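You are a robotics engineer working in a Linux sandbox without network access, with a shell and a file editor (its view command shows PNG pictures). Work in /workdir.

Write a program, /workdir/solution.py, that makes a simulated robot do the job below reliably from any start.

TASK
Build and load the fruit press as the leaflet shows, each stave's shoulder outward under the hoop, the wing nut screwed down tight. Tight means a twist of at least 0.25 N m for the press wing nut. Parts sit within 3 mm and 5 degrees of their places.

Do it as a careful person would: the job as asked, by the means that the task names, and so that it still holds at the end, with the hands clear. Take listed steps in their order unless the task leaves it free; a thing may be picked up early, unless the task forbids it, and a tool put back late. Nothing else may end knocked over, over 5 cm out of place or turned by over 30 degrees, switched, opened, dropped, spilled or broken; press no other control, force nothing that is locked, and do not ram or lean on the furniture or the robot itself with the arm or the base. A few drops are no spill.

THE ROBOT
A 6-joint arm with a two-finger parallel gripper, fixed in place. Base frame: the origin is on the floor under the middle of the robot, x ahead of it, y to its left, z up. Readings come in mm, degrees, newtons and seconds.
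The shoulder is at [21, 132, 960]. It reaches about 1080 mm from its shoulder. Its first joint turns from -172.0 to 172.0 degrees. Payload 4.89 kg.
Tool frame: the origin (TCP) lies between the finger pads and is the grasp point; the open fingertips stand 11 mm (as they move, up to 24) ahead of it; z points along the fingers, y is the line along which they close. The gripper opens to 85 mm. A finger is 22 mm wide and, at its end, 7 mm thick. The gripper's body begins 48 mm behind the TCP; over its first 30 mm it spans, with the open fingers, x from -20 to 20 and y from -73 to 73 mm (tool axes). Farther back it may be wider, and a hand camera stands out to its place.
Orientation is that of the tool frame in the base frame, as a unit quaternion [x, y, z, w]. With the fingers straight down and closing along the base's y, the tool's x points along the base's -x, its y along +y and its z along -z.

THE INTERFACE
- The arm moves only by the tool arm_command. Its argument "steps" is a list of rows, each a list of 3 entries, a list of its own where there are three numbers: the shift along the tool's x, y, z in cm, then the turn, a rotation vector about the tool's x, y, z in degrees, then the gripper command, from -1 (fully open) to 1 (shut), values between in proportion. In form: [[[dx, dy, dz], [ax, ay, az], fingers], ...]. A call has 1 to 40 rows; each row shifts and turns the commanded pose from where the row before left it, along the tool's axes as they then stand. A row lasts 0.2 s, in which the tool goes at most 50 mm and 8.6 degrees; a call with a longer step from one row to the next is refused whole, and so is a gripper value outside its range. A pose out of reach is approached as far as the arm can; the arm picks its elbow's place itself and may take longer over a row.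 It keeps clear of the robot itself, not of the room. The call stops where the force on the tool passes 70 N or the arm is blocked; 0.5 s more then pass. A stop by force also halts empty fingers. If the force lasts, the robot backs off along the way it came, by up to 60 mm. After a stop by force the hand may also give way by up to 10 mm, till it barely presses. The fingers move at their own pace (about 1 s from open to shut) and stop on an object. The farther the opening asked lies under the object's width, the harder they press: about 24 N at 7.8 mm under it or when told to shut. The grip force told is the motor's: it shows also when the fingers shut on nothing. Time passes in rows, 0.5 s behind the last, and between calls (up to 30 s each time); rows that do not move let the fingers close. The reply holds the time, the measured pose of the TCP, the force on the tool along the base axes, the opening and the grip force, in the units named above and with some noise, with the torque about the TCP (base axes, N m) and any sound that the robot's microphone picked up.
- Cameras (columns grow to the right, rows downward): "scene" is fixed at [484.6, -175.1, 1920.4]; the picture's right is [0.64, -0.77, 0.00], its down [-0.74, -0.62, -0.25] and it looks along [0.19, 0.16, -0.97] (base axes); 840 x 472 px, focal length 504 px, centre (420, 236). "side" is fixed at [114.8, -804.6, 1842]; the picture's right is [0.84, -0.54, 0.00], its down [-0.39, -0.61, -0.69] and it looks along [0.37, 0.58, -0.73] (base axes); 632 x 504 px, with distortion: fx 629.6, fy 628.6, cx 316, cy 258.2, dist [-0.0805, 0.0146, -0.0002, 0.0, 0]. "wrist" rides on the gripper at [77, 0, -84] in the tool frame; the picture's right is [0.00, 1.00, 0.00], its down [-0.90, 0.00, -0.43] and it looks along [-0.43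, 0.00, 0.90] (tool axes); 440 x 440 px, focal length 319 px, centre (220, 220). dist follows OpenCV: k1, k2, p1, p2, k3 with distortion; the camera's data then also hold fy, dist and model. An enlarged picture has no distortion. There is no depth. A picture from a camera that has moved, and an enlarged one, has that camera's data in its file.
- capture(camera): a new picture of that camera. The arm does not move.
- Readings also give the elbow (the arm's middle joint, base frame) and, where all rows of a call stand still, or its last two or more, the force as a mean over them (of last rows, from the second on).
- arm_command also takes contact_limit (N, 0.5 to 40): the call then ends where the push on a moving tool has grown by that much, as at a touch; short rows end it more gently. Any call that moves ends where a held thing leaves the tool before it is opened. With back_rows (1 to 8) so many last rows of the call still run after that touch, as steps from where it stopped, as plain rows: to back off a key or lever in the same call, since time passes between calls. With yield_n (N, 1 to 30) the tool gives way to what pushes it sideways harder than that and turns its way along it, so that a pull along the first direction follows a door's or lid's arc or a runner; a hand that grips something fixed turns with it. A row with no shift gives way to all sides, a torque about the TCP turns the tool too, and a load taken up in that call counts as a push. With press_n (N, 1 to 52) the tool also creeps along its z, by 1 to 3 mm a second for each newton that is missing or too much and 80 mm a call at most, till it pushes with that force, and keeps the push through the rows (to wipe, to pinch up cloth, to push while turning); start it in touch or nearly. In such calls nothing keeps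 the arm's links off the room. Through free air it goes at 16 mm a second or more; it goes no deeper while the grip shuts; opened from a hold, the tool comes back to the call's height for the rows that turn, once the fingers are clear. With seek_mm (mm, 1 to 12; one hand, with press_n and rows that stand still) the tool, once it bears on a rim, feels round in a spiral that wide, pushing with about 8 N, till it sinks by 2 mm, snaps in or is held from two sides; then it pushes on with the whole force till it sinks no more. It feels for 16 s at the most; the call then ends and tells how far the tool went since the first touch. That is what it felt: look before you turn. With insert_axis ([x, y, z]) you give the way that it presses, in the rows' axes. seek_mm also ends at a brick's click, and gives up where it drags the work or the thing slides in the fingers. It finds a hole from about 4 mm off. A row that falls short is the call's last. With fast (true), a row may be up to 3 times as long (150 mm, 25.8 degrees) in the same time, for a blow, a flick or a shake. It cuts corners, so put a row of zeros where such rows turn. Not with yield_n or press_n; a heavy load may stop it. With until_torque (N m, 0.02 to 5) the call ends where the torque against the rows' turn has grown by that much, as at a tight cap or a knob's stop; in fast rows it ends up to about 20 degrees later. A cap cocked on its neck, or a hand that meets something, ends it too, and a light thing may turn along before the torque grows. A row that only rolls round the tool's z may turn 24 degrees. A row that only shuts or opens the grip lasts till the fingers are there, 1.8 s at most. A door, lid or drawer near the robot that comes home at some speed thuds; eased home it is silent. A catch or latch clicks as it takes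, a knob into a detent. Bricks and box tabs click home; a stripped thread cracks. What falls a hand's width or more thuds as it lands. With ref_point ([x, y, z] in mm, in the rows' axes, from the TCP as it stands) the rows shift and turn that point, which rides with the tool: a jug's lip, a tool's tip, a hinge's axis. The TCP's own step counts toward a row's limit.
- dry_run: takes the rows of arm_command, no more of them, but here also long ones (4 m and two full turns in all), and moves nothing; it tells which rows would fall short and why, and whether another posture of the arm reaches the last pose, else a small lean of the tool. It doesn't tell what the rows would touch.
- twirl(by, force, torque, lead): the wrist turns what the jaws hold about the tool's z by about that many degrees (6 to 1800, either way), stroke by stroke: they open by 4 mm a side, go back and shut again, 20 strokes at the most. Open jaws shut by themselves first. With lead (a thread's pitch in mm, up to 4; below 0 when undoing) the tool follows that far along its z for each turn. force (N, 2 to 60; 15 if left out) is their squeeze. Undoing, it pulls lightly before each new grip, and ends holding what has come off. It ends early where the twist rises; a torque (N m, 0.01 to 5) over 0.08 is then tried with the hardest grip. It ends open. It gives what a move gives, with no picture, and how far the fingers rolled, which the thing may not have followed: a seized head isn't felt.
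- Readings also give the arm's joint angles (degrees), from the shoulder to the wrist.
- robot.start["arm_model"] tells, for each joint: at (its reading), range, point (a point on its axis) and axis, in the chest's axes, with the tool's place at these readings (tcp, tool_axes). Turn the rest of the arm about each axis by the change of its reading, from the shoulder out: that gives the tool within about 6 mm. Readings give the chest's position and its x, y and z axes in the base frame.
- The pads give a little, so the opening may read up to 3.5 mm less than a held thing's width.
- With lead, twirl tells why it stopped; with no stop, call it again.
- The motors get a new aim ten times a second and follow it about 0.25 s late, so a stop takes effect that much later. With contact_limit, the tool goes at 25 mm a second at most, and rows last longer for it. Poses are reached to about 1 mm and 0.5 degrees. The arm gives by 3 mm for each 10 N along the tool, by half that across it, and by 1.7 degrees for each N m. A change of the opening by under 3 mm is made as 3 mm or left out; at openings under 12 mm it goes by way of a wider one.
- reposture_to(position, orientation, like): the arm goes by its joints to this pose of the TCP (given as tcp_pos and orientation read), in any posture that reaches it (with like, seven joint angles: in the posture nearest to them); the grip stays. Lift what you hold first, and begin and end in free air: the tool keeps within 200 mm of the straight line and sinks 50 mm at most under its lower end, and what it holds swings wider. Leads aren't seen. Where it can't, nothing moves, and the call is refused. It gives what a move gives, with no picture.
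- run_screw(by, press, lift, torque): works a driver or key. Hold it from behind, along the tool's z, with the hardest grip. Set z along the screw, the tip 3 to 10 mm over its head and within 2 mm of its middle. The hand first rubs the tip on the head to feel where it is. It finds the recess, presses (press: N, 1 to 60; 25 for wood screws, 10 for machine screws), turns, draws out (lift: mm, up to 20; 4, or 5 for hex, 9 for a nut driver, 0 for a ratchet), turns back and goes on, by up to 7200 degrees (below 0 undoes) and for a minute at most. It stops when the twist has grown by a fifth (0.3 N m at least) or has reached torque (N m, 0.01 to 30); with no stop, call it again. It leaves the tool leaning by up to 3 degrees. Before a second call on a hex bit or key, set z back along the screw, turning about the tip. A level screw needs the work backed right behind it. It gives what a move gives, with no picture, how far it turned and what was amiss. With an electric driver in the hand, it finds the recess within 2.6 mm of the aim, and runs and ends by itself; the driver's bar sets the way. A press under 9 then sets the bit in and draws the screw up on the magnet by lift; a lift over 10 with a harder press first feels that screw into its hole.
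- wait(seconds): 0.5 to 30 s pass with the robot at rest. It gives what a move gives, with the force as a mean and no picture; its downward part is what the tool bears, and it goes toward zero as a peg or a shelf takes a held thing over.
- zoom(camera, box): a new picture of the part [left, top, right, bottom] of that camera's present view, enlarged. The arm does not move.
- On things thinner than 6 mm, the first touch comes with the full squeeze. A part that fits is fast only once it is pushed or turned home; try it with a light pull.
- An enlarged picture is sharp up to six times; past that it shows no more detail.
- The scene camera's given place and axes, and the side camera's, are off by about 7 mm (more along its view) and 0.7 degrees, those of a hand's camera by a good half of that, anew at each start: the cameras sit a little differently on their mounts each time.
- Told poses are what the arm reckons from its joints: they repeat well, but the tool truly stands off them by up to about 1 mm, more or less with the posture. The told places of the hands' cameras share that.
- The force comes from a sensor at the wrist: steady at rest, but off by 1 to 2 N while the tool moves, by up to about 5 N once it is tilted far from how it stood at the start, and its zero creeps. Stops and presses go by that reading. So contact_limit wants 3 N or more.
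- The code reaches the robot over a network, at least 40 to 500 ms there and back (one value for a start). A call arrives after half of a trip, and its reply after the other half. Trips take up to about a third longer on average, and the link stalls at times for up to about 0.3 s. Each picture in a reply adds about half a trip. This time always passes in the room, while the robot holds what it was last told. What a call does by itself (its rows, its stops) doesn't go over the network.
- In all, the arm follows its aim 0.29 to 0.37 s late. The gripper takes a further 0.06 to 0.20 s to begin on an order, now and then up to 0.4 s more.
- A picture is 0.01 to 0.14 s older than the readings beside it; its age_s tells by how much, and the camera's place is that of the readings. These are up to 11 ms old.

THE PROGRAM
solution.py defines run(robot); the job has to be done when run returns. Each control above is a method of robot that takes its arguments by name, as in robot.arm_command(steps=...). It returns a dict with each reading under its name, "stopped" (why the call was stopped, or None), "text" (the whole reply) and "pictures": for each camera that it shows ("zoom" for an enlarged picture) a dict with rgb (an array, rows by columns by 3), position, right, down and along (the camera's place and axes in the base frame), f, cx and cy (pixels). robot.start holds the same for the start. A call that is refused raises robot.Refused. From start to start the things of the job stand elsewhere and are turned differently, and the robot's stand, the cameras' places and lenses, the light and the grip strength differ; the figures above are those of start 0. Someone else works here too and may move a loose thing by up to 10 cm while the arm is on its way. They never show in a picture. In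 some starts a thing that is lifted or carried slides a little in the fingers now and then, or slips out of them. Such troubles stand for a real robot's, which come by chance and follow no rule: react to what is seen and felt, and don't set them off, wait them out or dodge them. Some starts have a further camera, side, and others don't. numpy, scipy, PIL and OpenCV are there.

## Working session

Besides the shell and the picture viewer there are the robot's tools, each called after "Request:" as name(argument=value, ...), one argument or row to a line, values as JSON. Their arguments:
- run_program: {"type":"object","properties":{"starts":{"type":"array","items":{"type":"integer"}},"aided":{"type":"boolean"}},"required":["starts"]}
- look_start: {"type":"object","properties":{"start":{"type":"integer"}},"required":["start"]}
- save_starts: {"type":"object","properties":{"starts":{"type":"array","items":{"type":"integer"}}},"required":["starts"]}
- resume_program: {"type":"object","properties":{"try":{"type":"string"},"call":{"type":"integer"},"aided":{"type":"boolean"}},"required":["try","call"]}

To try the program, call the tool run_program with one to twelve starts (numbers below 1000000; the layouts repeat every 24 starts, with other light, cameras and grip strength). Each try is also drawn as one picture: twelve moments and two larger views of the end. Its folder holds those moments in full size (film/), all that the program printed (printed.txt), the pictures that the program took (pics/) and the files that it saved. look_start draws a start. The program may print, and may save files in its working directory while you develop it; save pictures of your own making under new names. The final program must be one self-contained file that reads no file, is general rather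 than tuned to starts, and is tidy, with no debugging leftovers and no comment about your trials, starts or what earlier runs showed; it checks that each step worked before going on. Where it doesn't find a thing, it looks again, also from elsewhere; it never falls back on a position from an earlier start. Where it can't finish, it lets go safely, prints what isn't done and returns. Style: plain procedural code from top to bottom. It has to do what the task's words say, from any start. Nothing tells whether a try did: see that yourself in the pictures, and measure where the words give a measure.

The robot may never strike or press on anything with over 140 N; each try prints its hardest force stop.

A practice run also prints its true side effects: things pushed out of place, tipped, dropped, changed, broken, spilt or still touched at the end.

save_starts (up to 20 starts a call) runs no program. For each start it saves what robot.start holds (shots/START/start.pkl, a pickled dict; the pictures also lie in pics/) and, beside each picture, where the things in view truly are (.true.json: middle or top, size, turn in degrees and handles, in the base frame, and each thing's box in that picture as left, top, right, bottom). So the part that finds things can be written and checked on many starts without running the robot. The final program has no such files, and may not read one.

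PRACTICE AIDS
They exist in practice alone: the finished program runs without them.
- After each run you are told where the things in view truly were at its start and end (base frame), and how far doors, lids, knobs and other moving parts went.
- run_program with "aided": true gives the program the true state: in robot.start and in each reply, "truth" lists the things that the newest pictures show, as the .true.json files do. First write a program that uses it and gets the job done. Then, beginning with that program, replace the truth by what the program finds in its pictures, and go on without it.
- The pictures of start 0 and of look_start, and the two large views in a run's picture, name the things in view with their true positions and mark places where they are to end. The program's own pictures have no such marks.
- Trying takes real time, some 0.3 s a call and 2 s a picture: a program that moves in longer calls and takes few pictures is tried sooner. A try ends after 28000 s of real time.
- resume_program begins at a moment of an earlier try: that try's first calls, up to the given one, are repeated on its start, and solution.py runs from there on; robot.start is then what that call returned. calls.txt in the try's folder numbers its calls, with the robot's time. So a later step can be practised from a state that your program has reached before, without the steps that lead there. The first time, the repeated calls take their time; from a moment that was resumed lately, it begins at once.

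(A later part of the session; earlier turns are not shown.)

```bash
cd /workdir && cat src/g_plan.py
```

```text
# ---------------------------------------------------------------- planning grips

def grip_at(point, width, yaw=90, cost=0.0, lean=135, twist=0, roll=0):
    """A family of grips: the point between the pads, the width there and how far the hand may lean.

    yaw and roll set the line that the fingers close along; by twist the thing is left to turn into line.
    """
    return {"point": point, "width": width, "yaw": yaw, "cost": cost, "lean": lean, "twist": twist, "roll": roll}


GRIPS = {
    "pulp bundle": [grip_at((-0.3, side * 22, 56), 39.7, lean=30) for side in (-1, 1)]
    + [grip_at((-2.2, side * 30, 56), 37.2, cost=4, lean=15) for side in (-1, 1)]
    + [grip_at((0, 0, 48), 41)]
    + [grip_at((x, 0, 30), 61, 0, cost=9, lean=180, roll=90) for x in (-16, 0, 16)],
    "board": [grip_at((-0.7, side * 22, 12), 43.2, lean=30) for side in (-1, 1)]
    + [grip_at((-2.1, side * 31, 12), 40.4, cost=4, lean=15) for side in (-1, 1)]
    + [grip_at((0, 0, 12), 44.4)]
    + [grip_at((x, y, 7), 14, 0, cost=9, lean=180, roll=90) for x, y in ((17, 0), (-17, 0), (-10, 25), (-10, -25))],
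    "stave": [grip_at((-1.8, 0, 92), 10, lean=15), grip_at((-1.8, 0, 94.5), 10, cost=0.5)]
    + [grip_at((-1.8, 0, 94.5), 10, cost=4 + abs(twist) / 6, lean=60, twist=twist)
       for twist in (-45, -30, -15, 15, 30, 45)]
    + [grip_at((-2, 0, 90), 29.6, 0, cost=3)]
    + [grip_at((0, 0, height), width, yaw, cost=4 + abs(height - 58) / 14)
       for yaw, width in ((90, 13.4), (0, 29.6)) for height in (8, 24, 40, 58, 72)],
    "hoop": [grip_at((side * 85, 0, 12), 16, 0, lean=45) for side in (-1, 1)],
    "block": [grip_at((offset, 0, 22), 22, 0, cost=abs(offset) / 15) for offset in (-28, -22, 0, 22, 28)]
    + [grip_at((0, 0, 22), 78, cost=6, lean=60)],
    "wing nut": [grip_at((0, 0, 22), 36, 0, lean=180)]
    + [grip_at((0, 0, 22), 36, yaw, cost=2, lean=30) for yaw in (-30, 30)]
    + [grip_at((0, y, 18), 36, 0, cost=9, lean=180, roll=90) for y in (-15, 15)]
    + [grip_at((0, 0, 3), 60, cost=10, lean=180)]
    + [grip_at((side * 54, 0, 27), 18, yaw, cost=12, lean=60) for side in (-1, 1) for yaw in (-30, 0, 30)],
}


def obstacles(job, *ignored):
    return np.vstack([points_of(thing) for thing in job["things"] if not any(thing is other for other in ignored)])


def around(points, place, radius):
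    return points[norm(points[:, :2] - place[:2]) < radius]


def clearance(job, tool, width, points, held=None):
    """The least gap, up to 25 mm, that the hand, the wrist and a held thing leave to the points and the table."""
    boxes = hand_boxes(width)
    slack = np.repeat([0.0, 4.0], [8, len(boxes) - 8])
    lowest = tool[2, 3] + np.minimum(boxes[:, 0] * tool[2, :3], boxes[:, 1] * tool[2, :3]).sum(1)
    gaps = [25.0, (lowest[8:] - job["table"]).min() - 8]
    local = apply(inverse(tool), points)
    near = local[np.all((local > boxes[:, 0].min(0) - 25) & (local < boxes[:, 1].max(0) + 25), axis=1)]
    if len(near):
        gaps.append((norm(np.maximum(np.maximum(boxes[:, :1] - near, near - boxes[:, 1:]), 0)).min(1) - slack).min())
    joints = np.vstack([posture(job["arm"], tool)["joints"], apply(tool, (0, 0, -170))])
    high = points[points[:, 2] > joints[:, 2].min() - 95][::2]
    gaps.append(joints[:, 2].min() - job["table"] - 80)
    for a, b in zip(joints, joints[1:]) if len(high) else ():
        share = np.clip((high - a) @ (b - a) / norm(b - a) ** 2, 0, 1)
        gaps.append(norm(high - a - np.outer(share, b - a)).min() - 70)
    if held:
        kind = SHAPES[held["kind"]]
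        near = apply(held["grip"], local)
        near = near[np.all(abs(near - kind["middle"]) < np.ptp(kind["corners"], axis=0) / 2 + 25, axis=1)]
        if len(near):
            gaps.append(outside(kind["planes"], near).min())
    return min(gaps)


def lowest_finger(tool, width):
    return min(apply(tool, box_corners(box))[:, 2].min() for box in hand_boxes(width)[:8])


def way_out(tool):
    """The steepest way up that leads along the pads."""
    way = UP - tool[:3, 1] * tool[2, 1]
    return way / norm(way)


def way_back(tool):
    """The level shift that draws leaning fingers out from under a thing."""
    return -55 * direction(heading(tool[:3, 2]))


def column(job, tool, heights):
    return [drawn_in(job["arm"], shifted(tool, height * way_out(tool))) for height in heights]


def fits_hand(thing, tool, span):
    """Whether a thing keeps off the palm, and is no wider than a span between the pads."""
    aside, across, ahead = apply(inverse(tool), points_of(thing)).T
    too_wide = (abs(aside) < 9) & (ahead < fingertip(span) - 2) & (abs(abs(across) - span / 2 - 14) < 10)
    return not np.any(too_wide | (abs(aside) < 22) & (ahead < -28))


def grips_for(job, thing):
    """The ways to take a thing as it lies, cheapest first; "grip" is the tool's pose in the thing's frame."""
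    grips, frame = [], thing["pose"]
    for family, side in itertools.product(GRIPS[thing["kind"]], (0, 180)):
        width, twist, pads = family["width"], family["twist"], pose(family["point"], roll=family["roll"])
        span = width + 26 * abs(direction(twist)[1])
        for lean in range(-family["lean"], family["lean"] + 1, 15) if frame[2, 2] > 0.99 or not twist else ():
            tool = frame @ pads @ tool_pose(ORIGIN, family["yaw"] + side + twist, lean)
            tool = tool @ pose((11 - fingertip(width)) * UP)
            if lean_of(tool) > MOST_LEAN or abs(tool[2, 1]) > 0.6:
                continue
            lift = max(0.0, job["table"] + 1.5 - lowest_finger(tool, width))
            tool = shifted(tool, lift * way_out(tool))
            if lift < 13 and fits_hand(thing, tool, span):
                grips.append({"kind": thing["kind"], "tool": tool, "cost": family["cost"] + lean_cost(tool),
                              "grip": inverse(frame @ pads @ pose(yaw=twist) @ inverse(pads)) @ tool,
                              "width": width, "span": span, "rough": family["cost"] > 6})
    return sorted(grips, key=lambda grip: grip["cost"])


def lean_of(tool):
    return np.degrees(np.arccos(np.clip(-tool[2, 2], -1, 1)))


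def lean_cost(tool):
    return (lean_of(tool) / 15) ** 1.5 / 2


def room_to_take(job, grip, points):
    """The gap that the hand has in coming down for a grip, and the best opening for that."""
    tool = grip["tool"]
    if not reachable(job["arm"], shifted(tool, 30 * UP)):
        return 0.0, 0.0
    room, opening = max((min(clearance(job, tool, opening, points), (opening - grip["span"]) / 2), opening)
                        for opening in np.minimum(grip["span"] + np.array([22, 14, 9, 6]), FULLY_OPEN))
    for frame in column(job, tool, (20, 45, 80)):
        if room > 0:
            room = min(room, clearance(job, frame, opening, points))
    return room, opening


def room_to_set(job, goal, grip, points):
    """The gap that the hand has when it lets a thing go at a goal, and leaves."""
    tool = goal["pose"] @ grip["grip"]
    if lean_of(tool) > (2.5 if goal["threaded"] else MOST_LEAN) or grip["rough"] and "place" in goal:
        return 0.0
    shifts = [ORIGIN, 20 * UP, 50 * UP] + [way_back(tool)] * goal["tilted"]
    if lowest_finger(tool, grip["width"]) < job["table"] + 1:
        return 0.0
    if not all(reachable(job["arm"], shifted(tool, shift)) for shift in (ORIGIN, shifts[-1], 110 * UP)):
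        return 0.0
    return min(clearance(job, shifted(tool, shift), grip["width"] + RELEASE, points) for shift in shifts)


def in_press(job, thing):
    return norm((middle_of(thing) - job["press"][:3, 3])[:2]) < 80


def make_goal(frame, cost, **more):
    """A pose to set a thing in. It sinks in there by entry, and waits for that at door's way from it.

    facing is a further cost, by the way that the hand's camera faces.
    """
    return {"pose": frame, "cost": cost, "entry": 0.0, "door": ORIGIN, "facing": ORIGIN,
            "threaded": False, "tilted": False, **more}


def plan_move(job, thing, goals, *ignored, grips=None):
    """The cheapest grip that takes a thing and sets it at one of the goals, or None."""
    points, best = obstacles(job, thing, *ignored), None
    nearby = around(points, middle_of(thing), 400)
    scenes = [around(points, goal["pose"][:3, 3], 400) for goal in goals]
    least = min((goal["cost"] - norm(goal["facing"]) for goal in goals), default=0)
    for grip in (grips or grips_for(job, thing)) if goals else ():
        if best and grip["cost"] + least + 1.5 >= best["total"]:
            break
        room, opening = room_to_take(job, grip, nearby)
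        for goal, scene in zip(goals, scenes) if room > (LEAST_GAP if in_press(job, thing) else ROOM_TO_TAKE) else ():
            tool = goal["pose"] @ grip["grip"]
            turn = abs(posture(job["arm"], tool)["roll"] - posture(job["arm"], grip["tool"])["roll"])
            total = grip["cost"] + 12 / room + turn / 300
            total += goal["cost"] + lean_cost(tool) + tool[:3, 0] @ goal["facing"]
            if not best or total + 0.4 < best["total"]:
                gap = room_to_set(job, goal, grip, scene)
                if gap > LEAST_GAP and (not best or total + 4 / gap < best["total"]):
                    best = dict(grip, opening=opening, goal=goal, total=total + 4 / gap)
    return best


def free_spots(job, thing, attitude):
    """Goals on the bare table where a thing would rest in an attitude, clear of all else and within easy reach."""
    kind, spots = SHAPES[thing["kind"]], job["bare"][::7]
    reach = norm(spots - job["arm"]["axis"][:2])
    spots = spots[on_table(job, spots, 70) & (reach > 480) & (reach < 820)]
    resting = let_down(job, thing["kind"], attitude)
    resting[:2, 3] -= apply(resting, kind["middle"])[:2]
    others = obstacles(job, thing)[::9, :2]
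    room = np.array([norm(others - spot).min() for spot in spots]) - norm(apply(resting, kind["corners"])[:, :2]).max()
    away = norm(spots - middle_of(thing)[:2])
    costs = away / 150 + 200 / np.clip(room, 1, 80) + 2 * ~on_table(job, spots, 130)
    costs += 9 * (away < 90) * (stands(thing) == stands({"pose": resting}))
    goals = []
    while len(goals) < 32 and costs.min() < 20:
        spot, cost = spots[costs.argmin()], costs.min()
        goals += [make_goal(pose((*spot, 0), yaw) @ resting, cost) for yaw in range(0, 360, 45)]
        costs[norm(spots - spot) < 60] = 99
    return goals


def room_to_drag(job, tool, shift, points):
    frames = column(job, tool, (60, 30)) + [shifted(tool, share * shift) for share in (0, 0.3, 0.6, 1, 1.25)]
    return all(reachable(job["arm"], frame) and clearance(job, frame, 0, points) > 3 for frame in frames)


def plan_drag(job, thing):
    """Where to press the shut fingers on a fallen thing, and the shift that draws it into the open; or None."""
    points, own = around(obstacles(job, thing), middle_of(thing), 400), points_of(thing)
    if own[:, 2].min() > job["table"] + 10 or stands(thing) and np.ptp(own[:, 2]) > 50:
        return None
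    solid, outlines, best, most = KDTree(points), KDTree(points[:, :2]), None, -np.inf
    least = min(3.0, solid.query(own)[0].min()) - 0.5
    shifts = [length * direction(angle) for length in (50, 90) for angle in range(0, 360, 10)]
    shifts = [shift for shift in shifts if on_table(job, middle_of(thing) + shift, 60)
              and all(solid.query(own[::3] + share * shift)[0].min() > least for share in (0.1, 0.25, 0.5, 0.75, 1))]
    rooms = [np.mean(np.minimum(outlines.query((own[::9] + shift)[:, :2])[0], 80)) for shift in shifts]
    axis = thing["pose"][:3, np.ptp(SHAPES[thing["kind"]]["corners"], axis=0).argmax()]
    for offset, yaw, lean in itertools.product((0, -14, 14, -28, 28), range(0, 360, 30), (0, 20)):
        place = middle_of(thing) + offset * axis
        place[2] = around(own, place, 10)[:, 2].max(initial=job["table"])
        tool = tool_pose(place, yaw, lean) @ pose(-fingertip(0) * UP)
        for index in np.argsort(rooms)[::-1][:8]:
            merit = rooms[index] - abs(offset) / 2 - lean / 4
            if merit > most and room_to_drag(job, tool, shifts[index], points):
                best, most = (tool, shifts[index]), merit
    return best


def tipping_attitude(grip, lean):
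    """How a hand with a lean holds a thing nearest to upright; None where it would fall back from there."""
    kind, way = SHAPES[grip["kind"]], direction(heading(grip["grip"][:3, 2]))
    attitude = pose_from(Rotation.from_rotvec(max(0, lean_of(grip["grip"]) - lean) * np.cross(UP, way), degrees=True))
    corners = apply(attitude, kind["corners"])
    overhang = (apply(attitude, kind["surface"].mean(0)) - corners[corners[:, 2].argmin()]) @ way
    return attitude if overhang < 3 and attitude[2, 2] > 0.25 else None


def plan_righting(job, thing, *ignored):
    """A plan that turns a fallen thing squarely over an edge, so far that it tips upright when let go; or None."""
    points = around(obstacles(job, thing, *ignored), middle_of(thing), 400)
    grips = [grip for grip in grips_for(job, thing) if abs(grip["grip"][1, 2]) < 0.1 or grip["kind"] == "wing nut"]
    for lean, grip in itertools.product((59, 48, 37), grips):
        attitude = tipping_attitude(grip, lean)
        if attitude is not None and room_to_take(job, grip, points)[0] > LEAST_GAP:
            goals = [dict(goal, tilted=True) for goal in free_spots(job, thing, attitude)]
            if plan := plan_move(job, thing, goals, *ignored, grips=[grip]):
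                return plan
    return None


# ---------------------------------------------------------------- planning paths

def travel(job, goal):
    """Moves the hand to a pose in free air, over all that stands between."""
    points, held = obstacles(job), job["held"]
    width = job["width"] if held else max(job["width"], job["opening"])
    lowest = max(job["aim"][2, 3], goal[2, 3])
    if norm(goal[:2, 3] - job["aim"][:2, 3]) > 60:
        lowest = max(lowest, job["table"] + 145)
    for height in lowest + np.arange(0, 300, 20):
        out, back = ([drawn_in(job["arm"], shifted(end, lift * UP)) for lift in np.linspace(0, height - end[2, 3], 4)]
                     for end in (job["aim"], goal))
        across = swing_path(job["arm"], out[-1], back[-1])
        if all(clearance(job, frame, width, points, held) > 16 for frame in across[:-1]):
            break
    out, back = (way[1:] + way[-1:] if way[-1][2, 3] - way[0][2, 3] > 3 else [] for way in (out, back))
    return move(job, out + across + back[::-1] + [goal])


def look_from(job, target, side, distance, slant=CAMERA_TILT):
    """Takes the camera to where it sees a target from that side of the line from the robot."""
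    radial = heading(target - job["arm"]["axis"])
    eye = target + distance * (np.cos(np.radians(slant)) * UP - np.sin(np.radians(slant)) * direction(radial + side))
    while True:
        sight = target - eye
        tool = tool_pose(ORIGIN, heading(sight), np.degrees(np.arctan2(norm(sight[:2]), -sight[2])) - CAMERA_TILT)
        tool[:3, 3] = eye - apply(tool, CAMERA_PLACE)
        pull = drawn_in(job["arm"], tool, 8)[:3, 3] - tool[:3, 3]
        if norm(pull):
            eye = eye + 10 * pull / norm(pull)
        elif job["things"] and clearance(job, tool, FULLY_OPEN, obstacles(job)) < 20:
            eye = eye + 10 * UP
        else:
            break
    job["opening"] = job["opening"] if job["held"] else FULLY_OPEN
    return travel(job, tool)


def open_way(job, start, goal):
    """Points along a way for the held thing that keeps off other things and the table's edges."""
    cell, low, held = 10.0, job["bare"].min(0) - 60, job["held"]
    places = low + cell * np.stack(np.indices(((job["bare"].max(0) + 60 - low) // cell).astype(int)), axis=-1)
    heights, points = np.zeros(places.shape[:2]), obstacles(job)

    def index(place):
        return tuple(np.clip(np.round((place[..., :2] - low) / cell).astype(int), 0, np.array(heights.shape) - 1).T)

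    def widened(radius):
        span = np.arange(-(radius // cell), radius // cell + 1) * cell
        return ndimage.maximum_filter(heights, footprint=np.hypot(*np.meshgrid(span, span)) <= radius)

    np.maximum.at(heights, index(points), points[:, 2] - job["table"])
    half_size = norm(SHAPES[held["kind"]]["corners"][:, :2]).max()
    lift = np.maximum(widened(half_size + 22), widened(75) - held["grip"][2, 3] - 25)
    edge = (places @ job["edges"][:, :2].T + job["edges"][:, 2]).max(-1)
    costs = 1 + ndimage.gaussian_filter(lift, 1) / 20 + widened(70) / 150 + np.maximum(0, edge / 60 + 2) ** 2
    costs += np.maximum(0, abs(norm(places - job["arm"]["axis"][:2]) - 660) - 220) / 10
    steps = np.array([(i, j) for i in (-1, 0, 1) for j in (-1, 0, 1) if i or j])
    total = np.full(costs.shape, np.inf)
    for _ in range(sum(costs.shape)):
        total[index(goal)] = 0
        options = np.array([np.roll(total, -step, (0, 1)) + np.hypot(*step) * costs for step in steps])
        total = options.min(0)
    way = [index(start)]
    while way[-1] != index(goal):
        way.append(tuple((way[-1] + steps[options[:, *way[-1]].argmin()]) % costs.shape))
    way = ndimage.gaussian_filter1d(places[tuple(np.transpose(way))], 1.5, axis=0, mode="nearest")
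    return np.vstack([start[:2], way[2:-2], goal[:2]])


def poses_along(kind, way, start, goal, turn, delay):
    """A thing's poses along a way, at the height of the start; it turns by an angle on the middle stretch."""
    marks = np.r_[0, np.cumsum(norm(np.diff(way, axis=0)))]
    first, last = max(min(40, marks[-1] / 3), delay * marks[-1]), marks[-1] - min(45, marks[-1] / 3)
    unturned = pose(yaw=-turn) @ goal
    count = int(max((last - first) / 20, np.hypot(turn, norm(turn_between(start, unturned))) / 7)) + 2
    stations = np.r_[np.linspace(0, first, int(first / 15) + 2)[:-1], np.linspace(first, last, count),
                     np.linspace(last, marks[-1], 6)[1:]]
    frames = []
    for mark in stations:
        share = np.clip((mark - first) / max(last - first, 1e-6), 0, 1)
        frame = pose(yaw=share * turn) @ blend(start, unturned, share)
        middle = [np.interp(mark, marks, way[:, 0]), np.interp(mark, marks, way[:, 1]), apply(start, kind["middle"])[2]]
        frames.append(shifted(frame, middle - apply(frame, kind["middle"])))
    return frames, np.clip(np.minimum(stations, marks[-1] - stations) / 3, 2, 15)


def lowest_safe(job, tool, margin, points):
    """How high the tool has to be for the hand and the held thing to keep a margin from the points."""
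    held = job["held"]
    corners = apply(tool @ inverse(held["grip"]), SHAPES[held["kind"]]["corners"])
    hanging = tool[2, 3] - min(corners[:, 2].min(), lowest_finger(tool, job["width"]))
    points = around(points, tool[:3, 3], 330)
    height = around(points, tool[:3, 3], 200)[:, 2].max(initial=job["table"]) + hanging + 25
    while height > job["table"] + hanging:
        gap = clearance(job, shifted(tool, (height - tool[2, 3]) * UP), job["width"], points, held) - margin
        if gap < 0:
            return height + 3
        height -= max(3, gap)
    return job["table"] + hanging


def carry(job, goal):
    """Carries the held thing to a pose, low and round what stands about."""
    held, kind, points = job["held"], SHAPES[job["held"]["kind"]], obstacles(job)
    start, end = job["aim"] @ inverse(held["grip"]), apply(goal, kind["middle"])
    way = open_way(job, apply(start, kind["middle"]), end)
    change = Rotation.from_matrix(goal[:3, :3] @ start[:3, :3].T).as_quat()
    turn = wrapped(2 * heading(change[[3, 2]]))
    for angle, delay in itertools.product((turn, turn - np.copysign(360, turn)), (0, 0.3, 0.55)):
        frames, margins = poses_along(kind, way, start, goal, angle, delay)
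        tools = [frame @ held["grip"] for frame in frames]
        if all(reachable(job["arm"], tool, 1) and tool[2, 2] < -0.4 for tool in tools):
            break
    else:
        return move(job, column(job, job["aim"], (5, 20, 50)), step=25) and travel(job, goal @ held["grip"])
    heights = np.array([lowest_safe(job, tool, margin, points) for tool, margin in zip(tools, margins)]) + 7
    heights[:3] = np.maximum(heights[:3], job["aim"][2, 3] + 6)
    heights[-6:] = np.maximum(heights[-6:], (goal @ held["grip"])[2, 3])
    heights = ndimage.grey_closing(ndimage.maximum_filter1d(heights, 3), 5)
    path = [drawn_in(job["arm"], shifted(tool, (height - tool[2, 3]) * UP), 1) for tool, height in zip(tools, heights)]
    return (move(job, column(job, job["aim"], [4]) + path[:-4], step=21)
            and move(job, path[-4:] + [goal @ held["grip"]], step=10, contact_limit=TOUCH))
```

```bash
cd /workdir && cat src/f_find.py src/h_look.py
```

```text
# ---------------------------------------------------------------- finding things

def evidence(views, images, low, high, cell):
    """For each cell of a box, the mean of the images over the views that show it."""
    count = np.ceil((np.array(high) - low) / cell).astype(int) + 1
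    total = np.zeros((count[2], count[0], count[1], 2), np.float32)
    for view, image in zip(views, images):
        lens = np.array([[view["f"], 0, view["centre"][0]], [0, view["f"], view["centre"][1]], [0, 0, 1]])
        lens = lens @ inverse(view["camera"])[:3]
        both = np.dstack([image * view["clear"], view["clear"]])
        for k, layer in enumerate(total):
            warp = lens @ [[0, cell, low[0]], [cell, 0, low[1]], [0, 0, low[2] + k * cell], [0, 0, 1]]
            layer += cv2.warpPerspective(both, warp, layer.shape[1::-1], flags=cv2.WARP_INVERSE_MAP + cv2.INTER_LINEAR)
    return (total[..., 0] / np.maximum(total[..., 1], 1.7)).transpose(1, 2, 0)


def cover(things, views, anew=True):
    """Marks in each view how far off the known things are, and which colours they account for."""
    for view in views:
        if anew:
            view["depth"] = np.full(view["clear"].shape, 9000, np.float32)
            view["known"] = {name: np.zeros(view["clear"].shape, np.uint8) for name in COLOURS}
        for thing in things:
            kind = SHAPES[thing["kind"]]
            mask = cv2.dilate(hull_mask(view, pieces_of(thing)), np.ones((5, 5)))
            for name in ACCOUNTS_FOR.get(kind["colour"], [kind["colour"]]):
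                view["known"][name] |= mask
            if thing["kind"] not in ("leaflet", "rack"):
                distance = norm(middle_of(thing) - view["camera"][:3, 3])
                view["depth"][(mask > 0) & (view["depth"] > distance)] = distance


def judge(thing, views):
    """How much of a thing's outline and surface the pictures bear out, and how much of it they show."""
    kind = SHAPES[thing["kind"]]
    hits, fills, sights = [], [], 0.0
    for view in views:
        nearer = view["depth"] < norm(middle_of(thing) - view["camera"][:3, 3]) - 10
        free = view["clear"] * ~nearer
        points, normals, image = silhouette_edges(thing, view)
        scale = scale_at(view, middle_of(thing))
        pixels = project(view, points)
        shown = sample(free, pixels) > 0.9
        found, falls = find_edges(view, points, normals, image, 2.5 * max(1.0, scale), max(2.0, scale))
        hits.append((np.minimum(falls / 0.2, 1) / (1 + (norm(found - pixels) / max(1.1, 0.9 * scale)) ** 4))[shown])
        pixels = project(view, apply(thing["pose"], kind["inner"]))
        suits = (view["colours"][kind["colour"]] + kindred(kind["colour"], view)) / 2
        fills.append(sample(suits, pixels)[sample(free, pixels) > 0.9])
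        sights += shown.mean() if len(shown) else 0.0
    match, fill = (sum(map(np.sum, part)) / (sum(map(len, part)) + 1) for part in (hits, fills))
    thing.update(score=match * min(1.0, fill / 0.7), fill=fill, sights=sights)
    return thing["score"]


def guess_pose(job, name, volume, low, seed, attitudes):
    """A random search round a seed for the pose that best fills the volume: on the table in an attitude, or any."""
    kind, chance = SHAPES[name], job["chance"]
    inner, shell = len(kind["inner"]), len(kind["shell"])
    probes = (np.vstack([kind["inner"], kind["shell"]]) - kind["middle"]).astype(np.float32)
    weights = np.repeat([1 / inner, -0.7 / shell], [inner, shell])
    count, axes = (1500 * len(attitudes), UP) if attitudes else (8000, np.ones(3))
    if attitudes:
        angles = np.c_[chance.uniform(0, 360, count), chance.choice(attitudes, count)]
        turns = Rotation.from_euler("ZYX", angles, degrees=True)
    else:
        turns = Rotation.random(count, chance)
    places = seed - turns.apply(chance.choice(kind["inner"], count) - kind["middle"])
    lever = 12 if name == "stave" and attitudes == UPRIGHT else kind["radius"]
    for jitter in (6.0, 4.0, 3.0, 2.0, 1.0, 0.0):
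        matrices = turns.as_matrix().astype(np.float32)
        floor = job["table"] - (matrices[:, 2] @ (kind["corners"] - kind["middle"]).T).min(1)
        places[:, 2] = floor if attitudes else np.maximum(places[:, 2], floor - 3)
        cells = np.round(((matrices @ probes.T).transpose(0, 2, 1) + (places - low)[:, None]) / CELL).astype(int)
        merits = volume[tuple(cells.clip(0, np.array(volume.shape) - 1).transpose(2, 0, 1))] @ weights
        order = np.argsort(-merits)
        result = pose_from(turns[order[0]], places[order[0]])
        keep = np.repeat(order[:count // 60], 20)
        places = places[keep] + chance.normal(0, jitter, (len(keep), 3))
        turns = Rotation.from_rotvec(chance.normal(0, jitter / lever, (len(keep), 3)) * axes) * turns[keep]
    return result @ pose(-kind["middle"])


def best_fit(name, guesses, views, spread, reaches):
    """Fits each guess of a thing's pose to the pictures and gives the best outcome."""
    tries = [{"kind": name, "pose": guess} for guess in guesses]
    for thing in tries:
        fit(thing, views, spread, reaches)
        judge(thing, views)
    return max(tries, key=score_of)


def let_down(job, name, frame):
    """A thing's pose, raised or lowered till it touches the table."""
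    foot = frame[2, 3] if frame[2, 2] > 0.99 else apply(frame, SHAPES[name]["corners"])[:, 2].min()
    return shifted(frame, (job["table"] - foot) * UP)


def laid_flat(job, name, frame):
    """The nearest pose in which a thing rests on the table with one of its axes upright."""
    kind, axis = SHAPES[name], np.abs(frame[2, :3]).argmax()
    level = pose_from(Rotation.align_vectors([UP], [frame[:3, axis] * np.sign(frame[2, axis])])[0]) @ frame
    return let_down(job, name, shifted(level, apply(frame, kind["middle"]) - apply(level, kind["middle"])))


def lies_flat(job, thing, slack):
    """Whether a thing rests on the table, to within some mm and degrees."""
    flat = laid_flat(job, thing["kind"], thing["pose"])
    height = middle_of(thing)[2] - apply(flat, SHAPES[thing["kind"]]["middle"])[2]
    return abs(height) < slack and norm(turn_between(flat, thing["pose"])) < 2 * slack


def name_top(thing, before):
    """Of a thing's poses that look the same, takes the upright one, or else the nearest to a pose from before."""
    thing["pose"] = max((thing["pose"] @ twin for twin in SHAPES[thing["kind"]]["twins"]),
                        key=lambda frame: 4 * frame[2, 2] + np.sum(frame[:3, :3] * before[:3, :3]))


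def settle(job, name, guess, views, resting):
    """The best fit of a rough pose, or of one that it could be mistaken for; if resting, on the table only."""
    kind, thing = SHAPES[name], {"kind": name, "pose": guess, "score": 0.0}
    reaches = (12, 8, 5, 3, 2) if name == "rack" else (7, 5, 3, 2, 1.5)

    def variants(frame, step):
        yaws = {"stave": range(0, 360, step), "hoop": range(-20, 21, 10)}.get(name, [0])
        rolls = (0, 180) if name == "stave" and frame[2, 2] < 0.9 else (0,)
        return [frame @ pose(kind["middle"], yaw, 0, roll) @ pose(-kind["middle"]) for yaw in yaws for roll in rolls]

    if not resting:
        thing = best_fit(name, variants(guess, 90), views, TUMBLED, (10, 7) + reaches)
    if lies_flat(job, thing, 12):
        flat = laid_flat(job, name, thing["pose"])
        guesses = variants(flat, 45) if flat[2, 2] > 0.9 else [laid_flat(job, name, one) for one in variants(flat, 90)]
        flat = best_fit(name, guesses, views, STANDING, reaches)
        if name in HALF_MOONS and flat["pose"][2, 2] > 0.9 and flat["score"] < 0.75 < flat["fill"] + 0.15:
            guesses = [flat["pose"] @ pose(yaw=yaw) for yaw in range(0, 360, 45)]
            flat = best_fit(name, guesses, views, STANDING, (10,) + reaches)
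        thing = flat if flat["score"] > thing["score"] - 0.07 else thing
    name_top(thing, guess)
    return thing


def showing(views, place, most=4):
    """The views that show a place best."""
    def merit(view):
        pixel = project(view, place)
        return sample(view["clear"], pixel[None])[0] * scale_at(view, place) * (1 - norm(pixel - 220) / 500)
    return sorted((view for view in views if merit(view) > 0), key=merit, reverse=True)[:most]


def short_of(job, names):
    """Those of the kinds of which not all are known."""
    return [name for name in names if sum(thing["kind"] == name for thing in job["things"]) < SHAPES[name]["count"]]


def unknown_volume(views, colour, low, high):
    """Where the views show a colour; what known things account for counts less."""
    return evidence(views, [view["colours"][colour] * (1 - np.float32(0.6) * view["known"][colour])
                            for view in views], low, high, CELL)


def seeds_of(job, views, name, low, high):
    """The places in a box that most look like a piece of an unknown thing of a kind, best first."""
    volume = unknown_volume(views, SHAPES[name]["colour"], low, high)
    merit = ndimage.uniform_filter(volume, 3)
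    if name != "rack":
        merit -= 0.7 * np.maximum(ndimage.uniform_filter(volume, (25, 25, 1)) - 0.4, 0)
    best = merit.max(2)
    cells = np.argwhere((best == ndimage.maximum_filter(best, 7)) & (best > 0.55))
    cells = cells[np.argsort(-best[tuple(cells.T)])]
    seeds = low + CELL * np.c_[cells, merit.argmax(2)[tuple(cells.T)]]
    return seeds[on_table(job, seeds) & (norm(seeds[:, :2] - job["arm"]["axis"][:2]) < FARTHEST)]


def search(job, views, names, seeds, upright, patience):
    """Adds things of these kinds, all of one colour, that the views show at the seeds."""
    colour, tried = SHAPES[names[0]]["colour"], []
    for seed in seeds:
        if len(tried) == patience or not (short_of(job, names) or upright and not tried and names[0] in CROWD):
            return
        near = showing(views, seed, 5)
        fresh = sum(sample(view["colours"][colour] * (1 - view["known"][colour]), project(view, seed[None]))[0]
                    for view in near)
        if fresh < max(0.8, 0.4 * len(near)) or any(norm(seed - place) < 30 for place in tried):
            continue
        span = 2 * SHAPES[names[0]]["radius"] + 10
        low = np.r_[seed[:2] - span, job["table"] + 2]
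        volume = unknown_volume(near, colour, low, np.r_[seed[:2] + span, seed[2] + 100])
        tries = [(name, attitudes) for name in (names if upright else short_of(job, names))
                 for attitudes in ([UPRIGHT] if upright else [[one] for one in LYING.get(name, UPRIGHT)] + [None])]
        thing = max((settle(job, name, guess_pose(job, name, volume, low, seed, attitudes), near, upright)
                     for name, attitudes in tries), key=score_of)
        if thing["score"] > (0.5 if upright else 0.6) and thing["sights"] > 1.1 and could_lie_so(job, thing):
            job["things"].append(thing)
            cover([thing], views, anew=False)
        else:
            tried.append(seed)


def could_lie_so(job, thing):
    """Whether a thing has its room to itself and something to rest on."""
    kind, points = SHAPES[thing["kind"]], points_of(thing)
    for other in job["things"]:
        inner = apply(inverse(other["pose"]) @ thing["pose"], kind["inner"])
        if np.mean(outside(SHAPES[other["kind"]]["planes"], inner) < 0) > 0.3:
            return False
    others = apply(inverse(thing["pose"]), around(obstacles(job), middle_of(thing), kind["radius"] + 10))
    return points[:, 2].min() < job["table"] + 10 or len(others) > 0 and outside(kind["planes"], others).min() < 8


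def on_table(job, points, margin=15.0):
    return (points[..., :2] @ job["edges"][:, :2].T + job["edges"][:, 2]).max(-1) < -margin


def patches(views, images, low, high, cell=5.0):
    """The patches at the height of low in which the images are bright, as lists of places, largest first."""
    bright = evidence(views, images, low, (*high[:2], low[2]), cell)[..., 0] > 0.5
    labels, count = ndimage.label(ndimage.binary_opening(bright, iterations=2))
    return sorted((np.argwhere(labels == k + 1) * cell + low[:2] for k in range(count)), key=len, reverse=True)


def map_table(job, views, low, high):
    """Finds the table's edges, and the leaflet by the long edge that it stands on."""
    bare = [np.float32((norm(view["tints"][..., :2]) < 0.035) & (view["tints"][..., 2] > -0.2)) for view in views]
    job["bare"] = np.vstack([patch for patch in patches(views, bare, low, high) if len(patch) > 100])
    job["edges"] = ConvexHull(job["bare"]).equations
    cover(job["things"], views)
    paper = patches(views, [view["colours"]["white"] for view in views], low, high)
    paper = [patch[on_table(job, patch, 0)] for patch in paper]
    paper = np.vstack([np.zeros((0, 2))] + [patch for patch in paper if len(patch) > 200])
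    if len(paper):
        corners = cv2.approxPolyDP(cv2.convexHull(paper.astype(np.float32)), 12, True)[:, 0]
        sides = corners - np.roll(corners, -1, axis=0)
        front = np.argmax(sides[:, 1])
        place = (*(corners[front] - sides[front] / 2), job["table"])
        leaflet = {"pose": pose(place, heading(sides[front]) - 90)}
        along = [pose((0, offset, 0)) for offset in range(-160, 161, 40)]
        for steps in (along, [pose((x, 0, 0), yaw) for x in (-40, -20, 0) for yaw in (-9, 0, 9)], along):
            guesses = [leaflet["pose"] @ step for step in steps]
            leaflet = best_fit("leaflet", guesses, views, (20, 30, 1, 0.5, 0.5, 10), (25, 15, 10, 6, 4))
        job["things"].append(leaflet)


def find_things(job, views, low, high, patience):
    """Looks in a box for what is not known yet: first for things that stand, then for any that have tumbled."""
    cover(job["things"], views)
    for upright in (True, False):
        for names in (["rack"], ["pulp bundle", "board"], ["stave"], ["block"], ["wing nut"], ["hoop"]):
            if short_of(job, names) and (upright or names[0] != "rack") or upright and names[0] in CROWD:
                search(job, views, names, seeds_of(job, views, names[0], low, high), upright, patience)


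def refresh(job, thing, views):
    """Fits a known thing anew, and forgets it where the views don't bear it out."""
    name, flat = thing["kind"], lies_flat(job, thing, 1.5)
    guess = laid_flat(job, name, thing["pose"]) if flat else thing["pose"]
    spread = STANDING if flat else STACKED if guess[2, 2] > 0.998 else TUMBLED
    found = best_fit(name, [guess], views, spread, (4, 2, 1.5, 1))
    if found["sights"] < 1.2:
        return
    if found["score"] < 0.85 or spread == TUMBLED or flat and not (thing.get("sure") and guess[2, 2] > 0.9):
        found = max(found, settle(job, name, guess, views, flat), key=score_of)
    if found["score"] < 0.8:
        free = best_fit(name, [found["pose"]], views, TUMBLED, (7, 5, 3, 2, 1.5))
        found = free if free["score"] > found["score"] + 0.1 else found
    thing.update(found, sure=found["score"] > 0.75)
    if found["score"] < (0.4 if name == "hoop" else 0.5):
        forget(job, thing)


def look_again(job, views, low, high, patience):
    """Brings what is known of the loose things in a box up to date."""
    cover(job["things"], views)
    for thing in [thing for thing in job["things"] if is_loose(thing)]:
        place = middle_of(thing)
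        if np.all((place > low) & (place < high)) and (near := showing(views, place)):
            refresh(job, thing, near)
    find_things(job, views, low, high, patience)


def is_loose(thing):
    return thing["kind"] not in FIXTURES and "place" not in thing


def is_known(job, thing):
    return any(thing is other for other in job["things"])


def forget(job, thing):
    job["things"] = [other for other in job["things"] if other is not thing]


# ---------------------------------------------------------------- looking round

def find_base(job, height, yaw):
    """Finds the red base with the hand at a height and a yaw, and the table's colour round the base."""
    move(job, column(job, job["aim"], [height - job["aim"][2, 3]]))
    job["mount"], views = np.zeros(6), []
    for row in ([(590, 170), (620, 0), (590, -170)], [(480, -420), (450, 0), (480, 420)]):
        for x, y in row:
            move(job, swing_path(job["arm"], job["aim"], tool_pose((x, y, height), yaw)))
            views.append(take_view(job))
        low = np.array([400, -600, height - 650])
        volume = evidence(views, [view["colours"]["red"] for view in views], low, low + (700, 1200, 400), 10.0) ** 2
        radii = norm(np.stack(np.mgrid[-12:13, -12:13], axis=-1)) * 10
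        disc = np.where(radii < 92, 1.0, -0.5 * (radii < 120)) / np.sum(radii < 92)
        response = cv2.filter2D(np.ascontiguousarray(volume), -1, disc)
        if response.max() > 0.4:
            break
    else:
        return None
    top = low + 10 * np.array(np.unravel_index(response.argmax(), response.shape))
    ring = top + [radius * direction(angle) for radius in range(130, 260, 8) for angle in range(0, 360, 3)] - 45 * UP
    tints = np.vstack([sample(log_colours(view["rgb"]), project(view, ring))[in_sight(view, ring), :2]
                       for view in views])
    job["cast"] = np.median(tints, axis=0)
    for radius in (0.1, 0.05, 0.03):
        job["cast"] = np.median(tints[norm(tints - job["cast"]) < radius], axis=0)
    cover([], [prepare_view(job, view) for view in views])
    guesses = [pose(top - 45 * UP, yaw) for yaw in range(0, 360, 30)]
    return best_fit("base", guesses, views, (30, 30, 30, 0.01, 0.01, 20), (20, 14, 9, 6, 4))


def red_limbs(frame, views):
    """How red the views are where the base would have its feet and its spout in a pose."""
    points = SHAPES["base"]["surface"]
    points = apply(frame, points[norm(points[:, :2]) > 100])
    return np.mean(np.concatenate([sample(view["colours"]["red"], project(view, points))[in_sight(view, points)]
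                                   for view in views]))


def fit_base(job, base, views):
    """Fits the base's pose and the error of the camera's mount. Gives the share of its edges that fit."""
    spread, fits = (20, 20, 20, 0.01, 0.01, 5), []
    rough = fit(base, views, spread, (12, 8, 6, 4, 3), mount=job["mount"])
    for yaw in range(0, 180, 6):
        turned = dict(base, pose=base["pose"] @ pose(yaw=yaw))
        for view in views:
            view["camera"] = nudged(view["told"], rough)
        mount = fit(turned, views, spread, (3, 2, 2, 1.5, 1, 1, 0.7, 0.7), top_edges, rough)
        match = np.mean([find_edges(view, *top_edges(turned, view), 2, 2)[1] > 0.15 for view in views])
        fits.append((match, turned["pose"], mount))
    match, frame, job["mount"] = max(fits, key=lambda one: one[0])
    base["pose"] = max(frame, frame @ pose(yaw=180), key=lambda one: red_limbs(one, views))
    return match


def note_press(job, base):
    job["table"], job["press"] = base["pose"][2, 3], base["pose"] @ pose(FLOOR_OVER_TABLE * UP)
    job["things"] = [base, {"kind": "spindle", "pose": job["press"]}]


def calibrate(job, base):
    """Measures the base from all sides and squares the working frame with it. False where its edges don't fit."""
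    note_press(job, base)
    top, views = apply(base["pose"], 55 * UP), []
    for side, distance, slant, aside in ((100, 300, 25, 0), (0, 360, 25, 120), (0, 380, 6, 0), (0, 290, 25, 0),
                                         (0, 310, 48, 0), (0, 360, 25, -120), (-80, 300, 25, 0), (-155, 300, 25, 0)):
        look_from(job, top + (0, aside, 0), side, distance, slant)
        views.append(take_view(job, top, 115))
    match = fit_base(job, base, views)
    skew = wrapped(heading(base["pose"][:3, 0]), 90)
    base["pose"] = turn_frame(job, skew if match > 0.7 and abs(skew) < 35 else 0) @ base["pose"]
    note_press(job, base)
    return match > 0.7


def find_press(job):
    """Finds the base where the scene camera looks and measures it; if need be with a second look."""
    scene, height = job["robot"].start["pictures"]["scene"], job["tool"][2, 3]
    eye, along = np.array(scene["position"]), np.array(scene["along"])
    turn_frame(job, heading(eye + along * (height - 400 - eye[2]) / along[2]))
    for yaw in (0, 25):
        base = find_base(job, height, yaw)
        if base and calibrate(job, base):
            return True
    return False


def survey(job, side=0.0):
    """Looks over the whole table from a side, and notes what is on it."""
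    middle, views = np.r_[job["press"][:2, 3], job["table"]], []
    for x, turn, row in ((-70, 20, range(-520, 601, 220)), (170, -20, range(580, -521, -220))):
        for y in row:
            look_from(job, middle + (x, y, 0), side + turn, 440)
            views.append(take_view(job))
    low, high = middle + (-330, -750, 0), middle + (460, 800, 190)
    if "edges" not in job:
        map_table(job, views, low, high)
    look_again(job, views, low + 2 * UP, high, 8)


def inspect(job, place, sides=(-50, 50), distance=280, slant=CAMERA_TILT):
    """Looks at a place from near by."""
    target, views = np.r_[place[:2], max(place[2], job["table"] + 25)], []
    for side in sides:
        look_from(job, target, side, distance, slant)
        views.append(take_view(job))
    low = np.r_[place[:2] - 170, job["table"] + 2]
    look_again(job, views, low, low + (340, 340, 190), 3)
    return views


def study(job, thing):
    """Looks at a thing before it is taken, and from more sides if it has tumbled. False where it isn't there."""
    if stands(thing):
        inspect(job, middle_of(thing))
    if is_known(job, thing) and not stands(thing):
        inspect(job, middle_of(thing), (-125, -45, 45, 125), 240, 38)
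    return is_known(job, thing)
```

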